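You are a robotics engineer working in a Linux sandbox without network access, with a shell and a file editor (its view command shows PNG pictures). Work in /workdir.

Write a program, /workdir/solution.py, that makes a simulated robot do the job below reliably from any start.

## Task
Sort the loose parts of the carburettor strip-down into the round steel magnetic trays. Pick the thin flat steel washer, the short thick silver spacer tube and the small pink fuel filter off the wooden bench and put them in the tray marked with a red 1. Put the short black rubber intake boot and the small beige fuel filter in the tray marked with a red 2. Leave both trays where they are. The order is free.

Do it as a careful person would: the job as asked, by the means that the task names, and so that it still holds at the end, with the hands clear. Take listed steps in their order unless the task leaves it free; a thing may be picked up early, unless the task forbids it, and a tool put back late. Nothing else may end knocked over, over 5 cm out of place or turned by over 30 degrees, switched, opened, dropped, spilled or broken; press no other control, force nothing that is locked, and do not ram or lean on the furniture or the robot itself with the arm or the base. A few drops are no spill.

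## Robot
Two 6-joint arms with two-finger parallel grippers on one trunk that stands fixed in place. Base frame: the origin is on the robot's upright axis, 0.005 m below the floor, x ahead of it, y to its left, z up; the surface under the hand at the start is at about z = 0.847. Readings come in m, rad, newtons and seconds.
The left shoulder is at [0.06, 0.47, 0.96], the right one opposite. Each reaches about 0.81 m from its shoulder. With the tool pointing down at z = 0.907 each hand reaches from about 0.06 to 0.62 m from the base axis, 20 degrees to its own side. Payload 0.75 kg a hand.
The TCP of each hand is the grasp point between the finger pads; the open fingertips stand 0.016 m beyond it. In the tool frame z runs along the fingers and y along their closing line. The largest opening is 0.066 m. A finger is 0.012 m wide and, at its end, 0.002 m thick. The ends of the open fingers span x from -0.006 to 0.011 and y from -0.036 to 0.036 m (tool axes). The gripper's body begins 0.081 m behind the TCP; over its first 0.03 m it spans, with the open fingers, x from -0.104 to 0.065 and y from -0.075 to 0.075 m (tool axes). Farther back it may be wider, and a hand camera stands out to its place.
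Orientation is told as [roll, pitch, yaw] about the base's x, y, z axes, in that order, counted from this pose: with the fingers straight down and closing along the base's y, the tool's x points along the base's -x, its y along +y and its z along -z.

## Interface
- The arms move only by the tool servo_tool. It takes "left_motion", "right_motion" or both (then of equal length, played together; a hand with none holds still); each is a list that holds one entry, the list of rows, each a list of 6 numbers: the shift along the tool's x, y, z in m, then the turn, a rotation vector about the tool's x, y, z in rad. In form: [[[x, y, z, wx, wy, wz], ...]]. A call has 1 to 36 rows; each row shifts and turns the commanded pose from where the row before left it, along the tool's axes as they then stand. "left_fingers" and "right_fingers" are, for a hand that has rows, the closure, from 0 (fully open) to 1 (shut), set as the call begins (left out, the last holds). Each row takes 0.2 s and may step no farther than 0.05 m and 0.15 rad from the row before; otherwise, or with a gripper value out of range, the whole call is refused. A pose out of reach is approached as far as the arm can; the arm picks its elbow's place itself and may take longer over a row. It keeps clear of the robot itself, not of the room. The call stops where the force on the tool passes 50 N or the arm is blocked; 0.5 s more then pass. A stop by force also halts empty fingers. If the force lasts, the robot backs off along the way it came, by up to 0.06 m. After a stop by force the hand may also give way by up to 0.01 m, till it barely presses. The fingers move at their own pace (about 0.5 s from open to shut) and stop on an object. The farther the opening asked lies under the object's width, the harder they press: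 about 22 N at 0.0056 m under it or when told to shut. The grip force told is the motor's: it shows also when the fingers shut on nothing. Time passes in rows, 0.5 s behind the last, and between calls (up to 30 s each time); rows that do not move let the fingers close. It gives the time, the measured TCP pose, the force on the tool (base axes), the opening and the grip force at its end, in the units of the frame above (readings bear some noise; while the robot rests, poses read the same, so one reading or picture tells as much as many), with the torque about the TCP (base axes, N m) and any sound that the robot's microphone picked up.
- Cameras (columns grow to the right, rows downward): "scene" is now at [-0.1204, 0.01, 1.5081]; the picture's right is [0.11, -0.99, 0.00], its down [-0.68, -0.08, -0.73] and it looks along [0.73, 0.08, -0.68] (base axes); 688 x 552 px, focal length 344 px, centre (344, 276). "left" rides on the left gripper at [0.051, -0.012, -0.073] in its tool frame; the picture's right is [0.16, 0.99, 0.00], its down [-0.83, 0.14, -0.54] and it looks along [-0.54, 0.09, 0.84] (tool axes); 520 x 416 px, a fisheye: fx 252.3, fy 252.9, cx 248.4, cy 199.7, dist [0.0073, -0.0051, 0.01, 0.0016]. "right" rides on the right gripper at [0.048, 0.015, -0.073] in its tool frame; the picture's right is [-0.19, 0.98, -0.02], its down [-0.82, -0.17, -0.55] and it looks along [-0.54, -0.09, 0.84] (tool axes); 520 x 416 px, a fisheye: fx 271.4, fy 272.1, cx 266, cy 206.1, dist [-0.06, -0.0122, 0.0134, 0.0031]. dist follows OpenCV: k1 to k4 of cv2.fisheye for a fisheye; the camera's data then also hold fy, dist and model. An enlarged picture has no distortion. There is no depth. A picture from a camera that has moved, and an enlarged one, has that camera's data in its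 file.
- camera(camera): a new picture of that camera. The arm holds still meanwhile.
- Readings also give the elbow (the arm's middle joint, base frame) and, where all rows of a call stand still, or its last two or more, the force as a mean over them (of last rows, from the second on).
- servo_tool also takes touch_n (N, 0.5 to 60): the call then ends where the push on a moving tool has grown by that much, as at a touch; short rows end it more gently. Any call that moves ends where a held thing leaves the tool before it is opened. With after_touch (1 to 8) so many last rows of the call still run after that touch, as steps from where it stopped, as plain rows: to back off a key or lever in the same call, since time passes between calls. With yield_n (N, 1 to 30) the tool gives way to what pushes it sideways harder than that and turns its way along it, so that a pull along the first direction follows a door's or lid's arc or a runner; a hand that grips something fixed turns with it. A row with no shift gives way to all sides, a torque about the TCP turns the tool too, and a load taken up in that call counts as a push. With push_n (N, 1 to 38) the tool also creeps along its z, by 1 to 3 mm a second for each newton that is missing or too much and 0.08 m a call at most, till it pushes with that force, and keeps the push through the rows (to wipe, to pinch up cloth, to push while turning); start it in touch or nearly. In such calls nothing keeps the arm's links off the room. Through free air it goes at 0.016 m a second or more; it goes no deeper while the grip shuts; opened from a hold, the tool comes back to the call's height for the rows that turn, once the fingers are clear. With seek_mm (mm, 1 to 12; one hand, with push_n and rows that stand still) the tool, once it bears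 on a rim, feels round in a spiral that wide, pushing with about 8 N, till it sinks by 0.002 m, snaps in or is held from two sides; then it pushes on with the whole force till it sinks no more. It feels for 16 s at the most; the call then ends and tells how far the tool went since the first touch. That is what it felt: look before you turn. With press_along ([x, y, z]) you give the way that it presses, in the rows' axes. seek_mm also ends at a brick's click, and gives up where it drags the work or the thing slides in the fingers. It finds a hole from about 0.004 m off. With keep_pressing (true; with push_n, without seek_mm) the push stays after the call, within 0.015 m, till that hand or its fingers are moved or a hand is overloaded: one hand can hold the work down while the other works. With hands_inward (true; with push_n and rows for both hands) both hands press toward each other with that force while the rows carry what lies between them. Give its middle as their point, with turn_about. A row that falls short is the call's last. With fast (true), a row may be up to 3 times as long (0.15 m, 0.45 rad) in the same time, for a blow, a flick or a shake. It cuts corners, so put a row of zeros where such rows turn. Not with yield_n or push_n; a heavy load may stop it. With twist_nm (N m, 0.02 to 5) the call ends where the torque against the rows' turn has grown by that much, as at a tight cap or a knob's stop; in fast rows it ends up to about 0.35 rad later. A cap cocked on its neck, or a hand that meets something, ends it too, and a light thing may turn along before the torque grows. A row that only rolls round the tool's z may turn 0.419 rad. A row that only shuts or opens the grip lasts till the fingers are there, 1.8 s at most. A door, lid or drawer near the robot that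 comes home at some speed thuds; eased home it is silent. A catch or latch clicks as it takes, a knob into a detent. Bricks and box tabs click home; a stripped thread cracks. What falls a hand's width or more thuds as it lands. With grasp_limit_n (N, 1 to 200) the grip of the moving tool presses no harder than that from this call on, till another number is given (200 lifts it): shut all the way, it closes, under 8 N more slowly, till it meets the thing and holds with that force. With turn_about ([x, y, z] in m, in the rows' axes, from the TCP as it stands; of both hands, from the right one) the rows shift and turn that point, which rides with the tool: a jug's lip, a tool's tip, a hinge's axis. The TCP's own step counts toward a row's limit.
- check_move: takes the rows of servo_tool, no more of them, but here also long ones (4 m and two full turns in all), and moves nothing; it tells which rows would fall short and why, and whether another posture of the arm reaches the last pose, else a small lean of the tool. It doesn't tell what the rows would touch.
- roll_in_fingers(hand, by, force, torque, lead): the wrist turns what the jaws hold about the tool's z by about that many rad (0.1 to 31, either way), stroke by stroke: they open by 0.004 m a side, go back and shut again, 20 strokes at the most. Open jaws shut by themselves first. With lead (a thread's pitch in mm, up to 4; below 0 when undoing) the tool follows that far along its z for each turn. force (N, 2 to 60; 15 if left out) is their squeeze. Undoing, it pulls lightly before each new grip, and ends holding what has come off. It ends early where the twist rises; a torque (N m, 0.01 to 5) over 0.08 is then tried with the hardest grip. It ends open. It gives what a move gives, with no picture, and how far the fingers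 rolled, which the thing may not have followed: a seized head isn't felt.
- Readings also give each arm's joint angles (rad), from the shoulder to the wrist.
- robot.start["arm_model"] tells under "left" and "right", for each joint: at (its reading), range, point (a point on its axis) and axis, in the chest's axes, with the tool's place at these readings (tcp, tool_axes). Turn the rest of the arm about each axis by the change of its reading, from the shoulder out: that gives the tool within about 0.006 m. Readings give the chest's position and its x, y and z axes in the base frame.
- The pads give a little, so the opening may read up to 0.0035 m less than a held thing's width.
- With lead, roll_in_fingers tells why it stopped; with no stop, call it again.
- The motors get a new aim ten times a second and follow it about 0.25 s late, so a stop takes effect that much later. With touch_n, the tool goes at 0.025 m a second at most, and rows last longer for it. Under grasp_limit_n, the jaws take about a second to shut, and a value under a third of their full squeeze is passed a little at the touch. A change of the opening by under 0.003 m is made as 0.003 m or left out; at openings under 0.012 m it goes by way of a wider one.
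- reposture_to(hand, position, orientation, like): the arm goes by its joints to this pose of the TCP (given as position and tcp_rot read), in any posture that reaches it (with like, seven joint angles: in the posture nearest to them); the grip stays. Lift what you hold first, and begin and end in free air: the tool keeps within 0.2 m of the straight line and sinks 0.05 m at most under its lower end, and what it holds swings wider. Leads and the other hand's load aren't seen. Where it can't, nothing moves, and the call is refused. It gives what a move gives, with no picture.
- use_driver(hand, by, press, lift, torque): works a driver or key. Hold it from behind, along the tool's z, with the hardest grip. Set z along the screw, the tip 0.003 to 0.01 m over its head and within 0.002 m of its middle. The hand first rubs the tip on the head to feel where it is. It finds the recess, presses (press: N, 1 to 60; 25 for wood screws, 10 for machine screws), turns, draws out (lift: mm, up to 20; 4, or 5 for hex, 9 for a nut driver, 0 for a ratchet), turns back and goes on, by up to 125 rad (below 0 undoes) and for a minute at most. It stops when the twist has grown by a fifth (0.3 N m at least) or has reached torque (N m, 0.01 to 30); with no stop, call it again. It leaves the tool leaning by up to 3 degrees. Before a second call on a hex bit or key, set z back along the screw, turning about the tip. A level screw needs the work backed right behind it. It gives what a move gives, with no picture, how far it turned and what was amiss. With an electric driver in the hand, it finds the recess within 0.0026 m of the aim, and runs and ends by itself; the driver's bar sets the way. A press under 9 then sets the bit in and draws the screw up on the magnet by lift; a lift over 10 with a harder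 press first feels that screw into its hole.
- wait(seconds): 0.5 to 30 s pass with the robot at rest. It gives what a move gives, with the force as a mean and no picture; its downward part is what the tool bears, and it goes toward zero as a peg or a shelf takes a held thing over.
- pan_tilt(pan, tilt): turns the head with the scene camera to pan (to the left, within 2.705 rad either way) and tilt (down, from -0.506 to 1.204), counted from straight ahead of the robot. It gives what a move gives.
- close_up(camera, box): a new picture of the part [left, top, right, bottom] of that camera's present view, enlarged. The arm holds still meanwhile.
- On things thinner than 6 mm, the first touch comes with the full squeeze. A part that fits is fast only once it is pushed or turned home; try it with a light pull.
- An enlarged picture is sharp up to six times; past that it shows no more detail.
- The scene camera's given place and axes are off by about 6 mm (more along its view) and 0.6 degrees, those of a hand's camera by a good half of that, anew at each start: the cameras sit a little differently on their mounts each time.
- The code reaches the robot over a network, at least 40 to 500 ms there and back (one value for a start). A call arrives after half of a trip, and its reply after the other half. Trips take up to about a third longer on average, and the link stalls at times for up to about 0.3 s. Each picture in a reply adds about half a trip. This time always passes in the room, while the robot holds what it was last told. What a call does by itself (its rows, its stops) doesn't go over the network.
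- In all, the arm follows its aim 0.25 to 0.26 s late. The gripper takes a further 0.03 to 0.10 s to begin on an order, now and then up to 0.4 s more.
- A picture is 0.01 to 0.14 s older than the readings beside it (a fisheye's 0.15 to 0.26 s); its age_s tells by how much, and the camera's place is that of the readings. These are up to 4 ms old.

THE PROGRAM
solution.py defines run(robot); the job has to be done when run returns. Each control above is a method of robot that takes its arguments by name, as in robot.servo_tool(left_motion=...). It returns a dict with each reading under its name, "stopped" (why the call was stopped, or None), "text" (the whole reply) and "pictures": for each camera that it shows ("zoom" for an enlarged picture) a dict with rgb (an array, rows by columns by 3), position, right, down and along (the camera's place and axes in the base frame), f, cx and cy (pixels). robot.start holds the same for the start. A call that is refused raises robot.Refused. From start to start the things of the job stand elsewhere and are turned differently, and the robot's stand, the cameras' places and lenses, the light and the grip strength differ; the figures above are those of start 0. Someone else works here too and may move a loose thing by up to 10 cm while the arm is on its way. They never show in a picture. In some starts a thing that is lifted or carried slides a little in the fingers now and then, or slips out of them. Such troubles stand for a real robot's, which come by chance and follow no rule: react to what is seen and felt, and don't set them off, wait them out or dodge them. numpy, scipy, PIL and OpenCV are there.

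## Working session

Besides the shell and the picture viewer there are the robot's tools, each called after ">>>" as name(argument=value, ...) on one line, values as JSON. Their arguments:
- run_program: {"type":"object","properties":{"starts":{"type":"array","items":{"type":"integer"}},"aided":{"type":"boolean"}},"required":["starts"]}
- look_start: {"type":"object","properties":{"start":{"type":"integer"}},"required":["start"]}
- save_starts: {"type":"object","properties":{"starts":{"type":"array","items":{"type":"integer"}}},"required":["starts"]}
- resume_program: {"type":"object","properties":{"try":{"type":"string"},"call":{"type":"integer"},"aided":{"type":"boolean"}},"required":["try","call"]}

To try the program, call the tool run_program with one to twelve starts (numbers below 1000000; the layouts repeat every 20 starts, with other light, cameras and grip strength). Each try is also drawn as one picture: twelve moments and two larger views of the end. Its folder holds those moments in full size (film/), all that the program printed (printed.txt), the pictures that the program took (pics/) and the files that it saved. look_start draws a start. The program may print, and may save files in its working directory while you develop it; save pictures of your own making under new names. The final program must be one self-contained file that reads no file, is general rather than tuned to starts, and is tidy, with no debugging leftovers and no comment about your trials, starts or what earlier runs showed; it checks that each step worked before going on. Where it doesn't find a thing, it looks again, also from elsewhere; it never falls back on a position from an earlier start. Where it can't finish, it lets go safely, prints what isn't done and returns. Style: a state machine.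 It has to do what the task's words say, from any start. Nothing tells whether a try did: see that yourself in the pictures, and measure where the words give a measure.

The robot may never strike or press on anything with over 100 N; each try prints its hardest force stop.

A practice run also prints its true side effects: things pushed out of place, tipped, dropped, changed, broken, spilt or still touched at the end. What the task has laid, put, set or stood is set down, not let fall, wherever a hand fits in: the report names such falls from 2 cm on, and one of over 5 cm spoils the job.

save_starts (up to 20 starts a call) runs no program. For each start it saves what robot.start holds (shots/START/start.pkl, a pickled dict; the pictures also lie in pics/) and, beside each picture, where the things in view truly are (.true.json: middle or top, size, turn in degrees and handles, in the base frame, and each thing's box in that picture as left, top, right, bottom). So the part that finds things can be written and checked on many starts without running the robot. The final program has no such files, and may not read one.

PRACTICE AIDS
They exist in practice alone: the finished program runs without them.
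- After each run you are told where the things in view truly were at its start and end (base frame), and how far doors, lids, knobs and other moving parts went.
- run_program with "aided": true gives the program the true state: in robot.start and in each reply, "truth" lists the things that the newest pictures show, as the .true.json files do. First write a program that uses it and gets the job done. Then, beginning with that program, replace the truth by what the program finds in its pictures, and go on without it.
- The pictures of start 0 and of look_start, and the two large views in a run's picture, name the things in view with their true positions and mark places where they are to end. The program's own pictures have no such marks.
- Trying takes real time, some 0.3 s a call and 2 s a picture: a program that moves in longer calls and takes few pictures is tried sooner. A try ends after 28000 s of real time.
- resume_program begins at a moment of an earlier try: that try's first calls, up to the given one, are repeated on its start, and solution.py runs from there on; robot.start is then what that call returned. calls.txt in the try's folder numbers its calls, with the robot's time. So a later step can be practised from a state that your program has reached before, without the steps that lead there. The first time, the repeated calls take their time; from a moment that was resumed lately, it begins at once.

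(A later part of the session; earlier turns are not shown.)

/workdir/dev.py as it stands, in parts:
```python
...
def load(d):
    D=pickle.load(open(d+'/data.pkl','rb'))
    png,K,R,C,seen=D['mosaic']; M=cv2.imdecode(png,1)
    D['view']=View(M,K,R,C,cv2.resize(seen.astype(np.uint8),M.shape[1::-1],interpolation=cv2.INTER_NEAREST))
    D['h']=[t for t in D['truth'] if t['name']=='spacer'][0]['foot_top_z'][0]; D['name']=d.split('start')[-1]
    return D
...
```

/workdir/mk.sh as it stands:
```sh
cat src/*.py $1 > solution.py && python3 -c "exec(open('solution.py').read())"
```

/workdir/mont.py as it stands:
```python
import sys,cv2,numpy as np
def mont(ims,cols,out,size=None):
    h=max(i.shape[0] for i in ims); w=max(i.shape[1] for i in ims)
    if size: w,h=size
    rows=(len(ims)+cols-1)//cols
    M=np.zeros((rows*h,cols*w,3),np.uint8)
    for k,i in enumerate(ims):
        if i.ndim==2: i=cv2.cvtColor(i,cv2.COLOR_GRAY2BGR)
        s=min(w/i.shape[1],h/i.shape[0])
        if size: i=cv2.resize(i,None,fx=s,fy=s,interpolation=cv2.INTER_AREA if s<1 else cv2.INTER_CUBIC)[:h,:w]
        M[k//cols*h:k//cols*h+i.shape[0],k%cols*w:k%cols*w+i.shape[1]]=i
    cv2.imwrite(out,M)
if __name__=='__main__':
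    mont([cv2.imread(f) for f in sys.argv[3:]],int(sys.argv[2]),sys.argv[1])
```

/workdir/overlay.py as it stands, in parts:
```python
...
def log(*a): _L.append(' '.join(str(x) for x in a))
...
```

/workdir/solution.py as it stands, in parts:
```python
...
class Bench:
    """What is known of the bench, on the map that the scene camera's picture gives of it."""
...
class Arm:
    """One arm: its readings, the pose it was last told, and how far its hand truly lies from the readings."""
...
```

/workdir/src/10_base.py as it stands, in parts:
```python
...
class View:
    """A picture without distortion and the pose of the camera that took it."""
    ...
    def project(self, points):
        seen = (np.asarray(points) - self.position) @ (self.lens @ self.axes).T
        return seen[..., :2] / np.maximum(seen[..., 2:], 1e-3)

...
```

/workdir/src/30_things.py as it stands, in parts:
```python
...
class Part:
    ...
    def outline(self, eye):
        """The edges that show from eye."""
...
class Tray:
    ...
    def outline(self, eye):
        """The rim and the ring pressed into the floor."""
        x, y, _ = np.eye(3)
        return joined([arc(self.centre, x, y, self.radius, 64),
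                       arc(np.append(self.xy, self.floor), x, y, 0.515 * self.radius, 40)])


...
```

```bash
cd /workdir
cut -c1-170 runs/008_start0/log.txt | head -125
```

```text
== survey -> MEASURE 
  cal left [ 0.4  0.6 -2.2] 0.98
== measure -> CHOOSE z0.839 s0.96 1234 wash0.65@0.596,0.256 pink0.59@0.469,0.263 spac0.62@0.645,0.215 beig0.78@0.400,-0.151 boot0.77@0.437,-0.069
== choose -> APPROACH l washer p10 tw0 r0.545 w17+8 c1.5
  travel True [-2.7 -0.1  1.8][ 0.5  0.3 -0.1] lag[-2.7 -0.1  1.8] F[-16.4, 7.7, 0.1]
  loc [ 4.2  5.1 -4.3][ 0.4  0.2 -0.2] wrist [ 6.7  4.2 -4.2]
  confirm 0 washer True 0.84 [-0.3 -1.1]
== approach -> GRASP l washer p10 tw-0 r0.545 w17+8 c1.4
  settle True [-2.   0.3 -6.5][-0.2  0.6  0.2] lag[-0.4  0.1 -9.3] F[4.9, -1.5, -1.0]
  loc [ 0.7 -0.2 -0.9][ 0.1  0.1 -0.1] wrist [ 1.2 -0.3 -0.8]
  confirm 1 washer True 0.83 [-0.1  0. ]
  lower 48.4 [-0.7 -0.8 -1.6][ 0.2 -0.1  0.2] lag[ 0.9 -2.3  4.2] F[-7.8, 3.1, 2.7]
  bear [ 0.1  0.  -0.5][-0.   0.  -0.2] lag[ 0.9 -2.3  0. ] F[-2.9, 1.1, 8.3]
== grasp -> CARRY opening 0.0151
  travel True [ -0.9   0.3 -21.9][ 0.   1.6 -0.2] lag[ -0.9   0.3 -21.9] F[16.2, -14.5, -1.0]
  loc [-1.3 -5.8 -0.5][ 0.4 -0.  -0.1] wrist [-4.1 -2.4 -0.6]
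  travel True [-1.1 -2.  -5.4][ 0.3 -0.3 -0.4] lag[-1.1 -2.  -5.4] F[-17.0, 15.8, -3.4]
== carry -> RELEASE l washer p10 tw-0 r0.527 w17+3 c0.1 opening 0.0151
  settle True [ 0.8 -0.   2. ][0.  0.3 0.2] lag[-0.3 -2.  -3.5] F[-4.7, 3.7, 2.4]
  lower 65.1 [2.  1.6 1.3][ 0.1 -0.4 -0.1] lag[4.2 1.1 0.5] F[4.8, -4.7, 9.1]
== release -> CHECK 
  confirm 2 washer True 0.63 [1.5 1.4]
== check -> CHOOSE 0.63 moved 2
== choose -> APPROACH l pink filter p5 tw77 r0.454 w20+8 c2.1
  travel True [  0.9  -2.  -18.2][-0.9  0.4  0.2] lag[  0.9  -2.  -18.2] F[15.1, -9.8, -3.7]
  loc [1.3 0.9 0.1][-0.   0.5  0.1] wrist [2.8 1.2 0.3]
  confirm 3 pink filter True 0.58 [1.8 2.7]
== approach -> GRASP l pink filter p5 tw77 r0.455 w21+8 c2.1
  settle True [-0.4  0.1 -2.3][-0.4  0.  -0.1] lag[ 0.1 -1.4 -6.7] F[0.8, -1.4, 0.9]
  loc [ 0.   1.2 -0.4][-0.  -0.1 -0. ] wrist [ 0.5  0.7 -0.4]
  confirm 4 pink filter True 0.55 [-0.3 -0.7]
  lower 83.6 [-0.1  0.2 -1. ][ 0.1 -0.1 -0.1] lag[ 0.8 -0.3 -2.8] F[-2.8, 3.7, 4.2]
== grasp -> CARRY opening 0.0196
  travel True [-1.9  1.7 -5.4][-0.1  0.  -0.3] lag[-1.9  1.7 -5.4] F[-7.2, 9.3, 0.5]
  loc [-0.6 -2.1  0.6][-0.5 -0.   0.1] wrist [-3.4 -2.1  0.6]
  confirm 5 washer False 0.36 [ 1.  -0.5]
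  travel True [-1.   1.5 -4.8][ 0.2 -0.  -0.1] lag[-1.   1.5 -4.8] F[-14.6, 17.6, -3.2]
== carry -> RELEASE l pink filter p15 tw18 r0.536 w21+3 c1.1 opening 0.0196
  settle True [-0.6 -0.7 -1.6][-0.2 -0.1 -0. ] lag[ 0.8  0.8 -1.9] F[3.9, -4.0, 6.2]
  lower 99.8 [ 0.7 -1.6  1.2][ 0.   0.1 -0.1] lag[ 1.5 -0.8 -0.7] F[1.1, -2.7, 5.5]
!! stop 102.7 the arm fell short [-0.3, 0.8, -7.9]
== release -> CHECK 
  confirm 6 washer True 0.67 [1.9 0.9]
  confirm 7 pink filter False 0.46 [3.5 0.5]
== check -> CHOOSE 0.50 moved 3
== choose -> APPROACH l spacer p25 tw-21 r0.557 w32+8 c5.0
  travel True [-0.8 -2.3 24.9][ 0.4 -0.6 -0.5] lag[-0.8 -2.3 24.9] F[1.0, -1.4, 4.1]
  loc [3.1 6.1 2.6][-1.6 -0.1  0.3] wrist [1.1 0.7 2.5]
  confirm 8 spacer True 0.81 [-0.4 -0.1]
== approach -> GRASP l spacer p25 tw-23 r0.558 w32+8 c5.0
  settle False [ 0.4 -1.  12.5][0.1 0.1 0. ] lag[ 1.2 -2.4 24.5] F[8.4, -4.4, 4.0]
== grasp -> CHOOSE opening 0.0473
!! grasp space -> CHOOSE
== choose -> APPROACH l spacer p25 tw-23 r0.558 w32+8 c5.0
  travel True [-0.6 -1.4  3.5][ 0.8  1.6 -0.6] lag[-0.6 -1.4  3.5] F[22.9, -9.5, 1.0]
  loc [ 0.4 -0.  -0.4][ 0.1 -0.2 -0.1] wrist [ 0.1  0.5 -0.6]
  confirm 9 spacer True 0.80 [ 0.2 -0.3]
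== approach -> GRASP l spacer p25 tw-23 r0.558 w32+8 c5.0
  settle True [-1.5 -1.1  8.1][0.2 0.6 0.1] lag[ 0.8 -1.3 20.1] F[10.8, -4.3, 3.9]
  loc [ 0.4  0.3 -0.4][-0.   0.1  0.1] wrist [ 0.6 -0.1 -0.3]
  confirm 10 spacer True 0.83 [0.6 0.1]
stop 129.7 stopped in row 2 (left hand): the force on the tool changed by as much as was asked; the commanded pose now li [8.1, -2.6, 1.7]
stop 131.7 stopped in row 2 (left hand): the force on the tool changed by as much as was asked; the commanded pose now li [11.4, -5.5, 2.3]
stop 132.9 stopped in row 2 (left hand): the force on the tool changed by as much as was asked; the commanded pose now li [3.8, -1.6, 0.8]
stop 134.1 stopped in row 2 (left hand): the force on the tool changed by as much as was asked; the commanded pose now li [6.6, -0.9, 1.4]
  lower 134.1 [-1.3  0.6 11.3][-0.1  0.1 -0.1] lag[ 0.1  0.1 23.3] F[6.6, -0.9, 1.4]
== grasp -> CHOOSE opening 0.0473
!! grasp space -> CHOOSE
== choose -> APPROACH l spacer p25 tw-24 r0.559 w32+8 c5.0
  travel True [ 0.9 -0.8  9.9][ 0.5  1.1 -0.6] lag[ 0.9 -0.8  9.9] F[24.3, -9.5, 1.7]
  loc [-0.6 -0.2  0.5][0. 0. 0.] wrist [-0.5  0.   0.6]
  confirm 11 spacer True 0.80 [-1.   0.1]
== approach -> GRASP l spacer p25 tw-24 r0.558 w32+8 c5.0
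!! stop 142.6 the arm fell short [4.3, -1.9, 4.3]
  settle True [ 0.6 -0.  -0.2][-0.   0.2  0. ] lag[ 3.   0.5 -0.2] F[4.1, -1.6, 6.0]
  loc [ 0.5  0.4 -1. ][-0.1 -0.  -0.1] wrist [ 0.3 -0.  -1.1]
  confirm 12 spacer True 0.81 [ 0.1 -0. ]
  lower 146.4 [ 0.7 -1.6 -0.6][ 0.3 -0.   0.2] lag[ 3.7 -1.  -0.8] F[5.4, -2.3, 8.2]
== grasp -> CARRY opening 0.0316
  travel True [  2.2   1.8 -25. ][-1.4  0.3  0.5] lag[  2.2   1.8 -25. ] F[16.9, -20.2, -1.4]
!! noloc space (0.04,)
  confirm 13 washer True 0.67 [3.5 3.4]
  confirm 14 pink filter False 0.35 [6.1 2.4]
  travel True [-1.  -0.8 -6.7][-0.3 -0.2  0. ] lag[-1.  -0.8 -6.7] F[-14.6, 15.6, -1.7]
== carry -> RELEASE l spacer p20 tw64 r0.545 w32+3 c3.5 opening 0.0316
  settle True [ 1.7  0.1 -0.9][ 0.2 -0.1  0.1] lag[ 4.3 -1.1 -3. ] F[-1.4, 2.2, 2.4]
  lower 163.2 [-1.3 -0.3  0.9][0.1 0.2 0.2] lag[ 3.  -1.4 -2.1] F[2.8, -3.7, 4.7]
  bear [ 0.3  0.4 -6.7][0. 0. 0.] lag[ 3.4 -1.   0. ] F[2.7, -3.8, 4.8]
== release -> CHECK 
  confirm 15 washer True 0.66 [0.  0.2]
  confirm 16 pink filter True 0.58 [7.2 2.5]
  confirm 17 spacer True 0.68 [15.1  8. ]
== check -> CHOOSE 0.68 moved 17
== choose -> APPROACH r beige filter p20 tw-16 r0.399 w21+8 c2.0
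  travel True [ 0.  -0.1  5.4][-0.7 -0.2  0.5] lag[ 0.  -0.1  5.4] F[4.0, 1.2, 7.1]
  cal right [ 2.8  0.9 -6.4] 0.93
  loc [18.5 -8.9 -7. ][ 1.4 -1.2 -3. ] wrist [13.2  9.4 -8.5]
  confirm 18 beige filter True 0.72 [-0.4  0.2]
== approach -> GRASP r beige filter p15 tw-14 r0.415 w20+8 c1.4
  settle True [ 0.1 -0.  -0.3][ 0.1 -0.1  0.3] lag[1.4 0.4 4.8] F[3.4, 3.3, 6.0]
  loc [-0.4 -0.6 -0.9][-0.   0.1 -0.1] wrist [ 0.4 -0.6 -0.8]
  confirm 19 beige filter True 0.68 [ 0.1 -0.1]
  lower 191.3 [0.6 0.1 0.6][ 0.2  0.  -0.1] lag[2.  0.5 5.3] F[3.7, 2.7, 6.7]
== grasp -> CARRY opening 0.0196
  travel True [-2.6  1.6 -3.1][-0.7  0.4  0.4] lag[-2.6  1.6 -3.1] F[-18.8, -9.3, -2.7]
  loc [ 1.7 -2.8 -1.3][0.9 0.8 0.8] wrist [ 2.7  2.4 -0.3]
  travel True [-1.2  0.4 -3.1][-0.9  0.7  0.2] lag[-1.2  0.4 -3.1] F[-22.7, -11.4, -4.7]
== carry -> RELEASE r beige filter p20 tw-15 r0.549 w20+3 c0.8 opening 0.0196
  settle True [-0.4  0.3 -1. ][0.1 0.1 0.2] lag[ 0.4  0.6 -0.4] F[5.4, 2.3, 4.9]
  lower 207.1 [0.4 1.  0.1][ 0.2 -0.1 -0.3] lag[1.5 2.2 2.2] F[5.7, 4.5, 5.7]
== release -> CHECK 
  confirm 20 beige filter True 0.51 [ 5.  -0.2]
== check -> CHOOSE 0.51 moved 5
== choose -> APPROACH r boot p20 tw-0 r0.483 w37+8 c1.4
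  travel True [ -0.4  -0.6 -12.5][-0.3  1.6  0.5] lag[ -0.4  -0.6 -12.5] F[13.1, 13.9, -0.2]
  loc [0.1 3.3 0.7][-0.5 -0.9 -0.4] wrist [-3.2 -1.1 -0.4]
  confirm 21 boot True 0.81 [-0.3 -1.1]
== approach -> GRASP r boot p20 tw-0 r0.482 w37+8 c1.4
  settle True [ 0.8 -2.2 -1.5][0.2 0.  0.1] lag[1.3 0.1 2.9] F[2.1, 2.5, 3.5]
  loc [0.4 0.4 0.1][ 0.  -0.   0.1] wrist [-0.2  0.6  0.1]
  confirm 22 boot True 0.79 [-0.1  0.2]
  lower 221.8 [-0.2  0.1 -1.4][ 0.2  0.1 -0.2] lag[1.7 0.4 4.8] F[-3.2, -3.5, 2.0]
stop 226.7 stopped in row 3 (right hand): the force on the tool changed by as much as was asked; the commanded pose now l [-11.0, -11.5, -3.1]
  lower 228.7 [1.1 0.  0.3][-0.1 -0.2  0.1] lag[ -5.3   2.3 -11.7] F[6.7, 6.9, 2.6]
!! stop 231.5 the arm fell short [-1.8, -2.2, -9.1]
```

```bash
cd /workdir && grep "== grasp" runs/008_start0/log.txt | tail -3; cat > vw.py <<'E'
from dev import *
def views(d):
    out=[]
    for v,q,T,P,z in pickle.load(open(d+'/views.pkl','rb')):
        v=View(**dict(v,rgb=cv2.imdecode(v['rgb'],1),valid=cv2.imdecode(v['valid'],0)))
        B=Bench(v,z,[np.array([.06,.47,.96]),np.array([.06,-.47,.96])]); B.trays={k:Tray(**t) for k,t in T.items()}; B.parts={k:Part(**t) for k,t in P.items()}
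        out.append((v,Part(**q),B))
    return out
def show(k,v,q,B):
    im=v.rgb[:,:,::-1].copy(); im[v.valid==0]=im[v.valid==0]//2+np.uint8([60,0,0])
    for t,c in [(q,(0,255,0))]+[(t,(0,0,255)) for t in B.trays.values()]:
        for p in v.project(t.outline(v.position)[0]):
            if abs(p).max()<2000: cv2.circle(im,tuple(p.round().astype(int)),1,c,-1)
    cv2.putText(im,f'{k} {q.name[:5]} {q.score:.2f}',(4,28),0,1,(255,0,0),2); return im
if __name__=='__main__':
    V=views(sys.argv[1]); ks=[int(k) for k in sys.argv[2:]] or range(len(V))
    mont([show(k,*V[k]) for k in ks],min(5,len(ks)),'v/a.png',(320,320))
E
python3 vw.py runs/008_start0 2 3 5 7 13 14 16 17 20 22
```

```text
== grasp -> CHOOSE opening 0.0534
== grasp -> CHOOSE opening 0.0534
== grasp -> CARRY opening 0.0369
```

View /workdir/v/a.png

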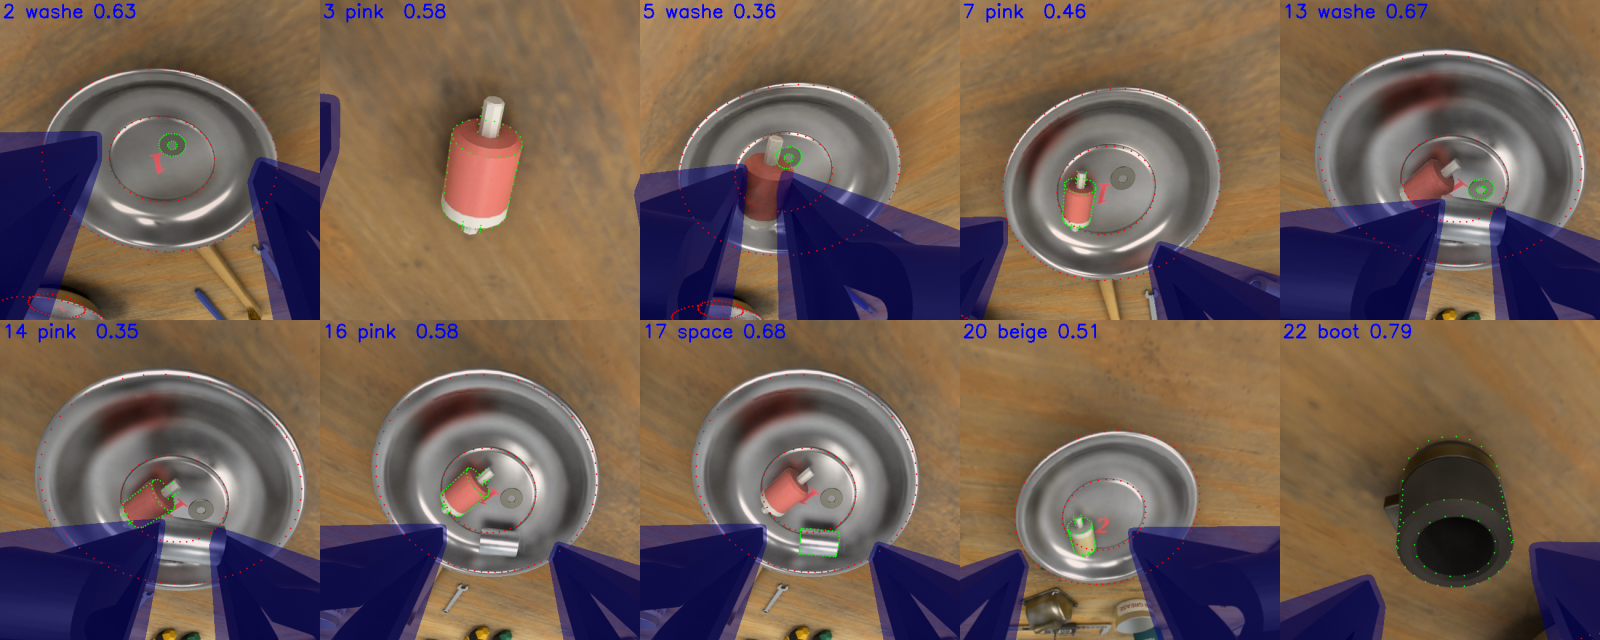

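```bash
cd /workdir && ls && cat mk.sh overlay.py && wc -l src/*.py
```

```text
dev.py
exp1.py
exp2.py
exp3.py
mk.sh
mont.py
overlay.py
pics
runs
shots
solution.py
src
start0
t1.py
t10.py
t11.py
t12.py
t13.py
t14.py
t15.py
t16.py
t17.py
t18.py
t19.py
t2.py
t20.py
t3.py
t4.py
t5.py
t6.py
t7.py
t8.py
t9.py
tr.py
v
vw.py
cat src/*.py $1 > solution.py && python3 -c "exec(open('solution.py').read())"


# ---- development overlay
import pickle, traceback
np.set_printoptions(precision=1,suppress=True,linewidth=200)
_L=[]; _S=[]
def log(*a): _L.append(' '.join(str(x) for x in a))
def say(*a): log('!!',*a); _S.append(' '.join(str(x) for x in a))
def _wrap(cls,name,after,before=lambda *a,**k:None):
    f=getattr(cls,name)
    def g(self,*a,**k):
        b=before(self,*a,**k); r=f(self,*a,**k); after(self,r,b,*a,**k); return r
    setattr(cls,name,g)
def _hold(h):
    p=h.arm.to_polar(h.pose); return f"{h.arm.name[0]} {h.part.name} p{np.degrees(h.pitch):.0f} tw{np.degrees(p[5]):.0f} r{p[1]:.3f} w{h.width*1e3:.0f}+{h.play*1e3:.0f} c{h.cost:.1f}"
_T=[]
def _state(n):
    def after(j,r,b):
        x=''
        if n in('survey','measure','search') and j.bench:
            B=j.bench; x=f"z{B.z:.3f} s{B.size:.2f} {''.join(sorted(B.trays))} "+' '.join(f"{k[:4]}{p.score:.2f}@{p.xy[0]:.3f},{p.xy[1]:.3f}" for k,p in B.parts.items())
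        if n=='survey':
            v=j.scene; k=j.entered[State.SURVEY]
            pickle.dump(dict(mosaic=(cv2.imencode('.jpg',v.rgb,[1,97])[1],v.lens,v.axes,v.position,v.valid[::2,::2])),open(f'scene{k}.pkl','wb'))
        if r in(State.APPROACH,State.GRASP): x=_hold(j.grip)
        if n=='grasp': x=f'opening {j.grip.arm.opening}'
        if r is State.RELEASE: x=_hold(j.place)+f' opening {j.grip.arm.opening}'
        if n=='check':
            p=j.bench.parts.get(j.place.part.name)
            if p: x=f"{p.score:.2f} moved {distance(p.xy,j.place.part.xy)*1e3:.0f}"
        log(f'== {n} -> {r.name}',x)
        usual={'survey':'MEASURE CHOOSE','measure':'CHOOSE','choose':'APPROACH SURVEY FINISH','approach':'GRASP','grasp':'CARRY','carry':'RELEASE','release':'CHECK','check':'CHOOSE','finish':'DONE'}
        if r.name not in usual.get(n,''): say(n,j.grip.part.name[:5] if j.grip else '','->',r.name)
    _wrap(Job,n,after)
for _s in State:
    if _s is not State.DONE: _state(_s.name.lower())
def _err(a,pose):
    R=about_z(a.to_polar(pose)[0]); return f"{(a.pose.position-pose.position)@R*1e3}{np.degrees(rows_along([pose,a.pose])[0,3:])} lag{(a.read.position-a.aim.position)@R*1e3} F{a.reply[a.name+'_force']}"
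_wrap(Arm,'note',lambda a,r,b,reply:setattr(a,'reply',reply))
_wrap(Arm,'follow',lambda a,r,b,*x,**k:r and (log if 'as much as was asked' in r else say)('stop',a.reply['t'],r[:110],a.reply[a.name+'_force']))
_wrap(Arm,'settle',lambda a,r,b,pose,**k:log('  settle',r,_err(a,pose)))
_wrap(Arm,'lower',lambda a,r,b,pose,**k:log('  lower',a.reply['t'],_err(a,pose)))
_wrap(Arm,'bear_down',lambda a,r,b:log('  bear',_err(a,b)),lambda a:a.pose)
_wrap(Arm,'calibrate',lambda a,r,b:b[0]<.85 and (log if a.mount_fit>=.85 else say)('  cal',a.name,(a.mount[1]-b[1])*1e3,round(a.mount_fit,2)),lambda a:(a.mount_fit,a.mount[1]))
_wrap(Job,'travel',lambda j,r,b,a,pose,*x:(log if r else say)('  travel',r,_err(a,pose)))
_wrap(Job,'localise',lambda j,r,b,a,*x:log('  loc',_err(a,b).split(' lag')[0],'wrist',(a.wrist(a.pose)-a.wrist(b))*1e3) if r else say('noloc',j.grip and j.grip.part.name[:5],x),lambda j,a,*x:a.pose)
_V=[]
def _conf(B,r,b,view,part):
    q=r or B.rate(view,part,.012)
    if view is not B.scene: _V.append((dict(view.__dict__,rgb=cv2.imencode('.png',view.rgb)[1],valid=cv2.imencode('.png',view.valid)[1]),q.__dict__,{k:t.__dict__ for k,t in B.trays.items()},{k:t.__dict__ for k,t in B.parts.items()},B.z))
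    log('  confirm',len(_V)-1 if view is not B.scene else 'scene',part.name,bool(r),f'{q.score:.2f}',(q.xy-part.xy)*1e3)
_wrap(Bench,'confirm',_conf)
def run(robot):
    try: Job(robot).run()
    except Exception: print(traceback.format_exc()[-900:])
    open('log.txt','w').write('\n'.join(_L)); pickle.dump(_V,open('views.pkl','wb')); print('; '.join(_S)[:700])
   98 src/10_base.py
  147 src/20_bench.py
  288 src/30_things.py
  162 src/35_find.py
  236 src/40_arm.py
  109 src/50_survey.py
  159 src/60_plan.py
  277 src/70_job.py
 1476 total
```

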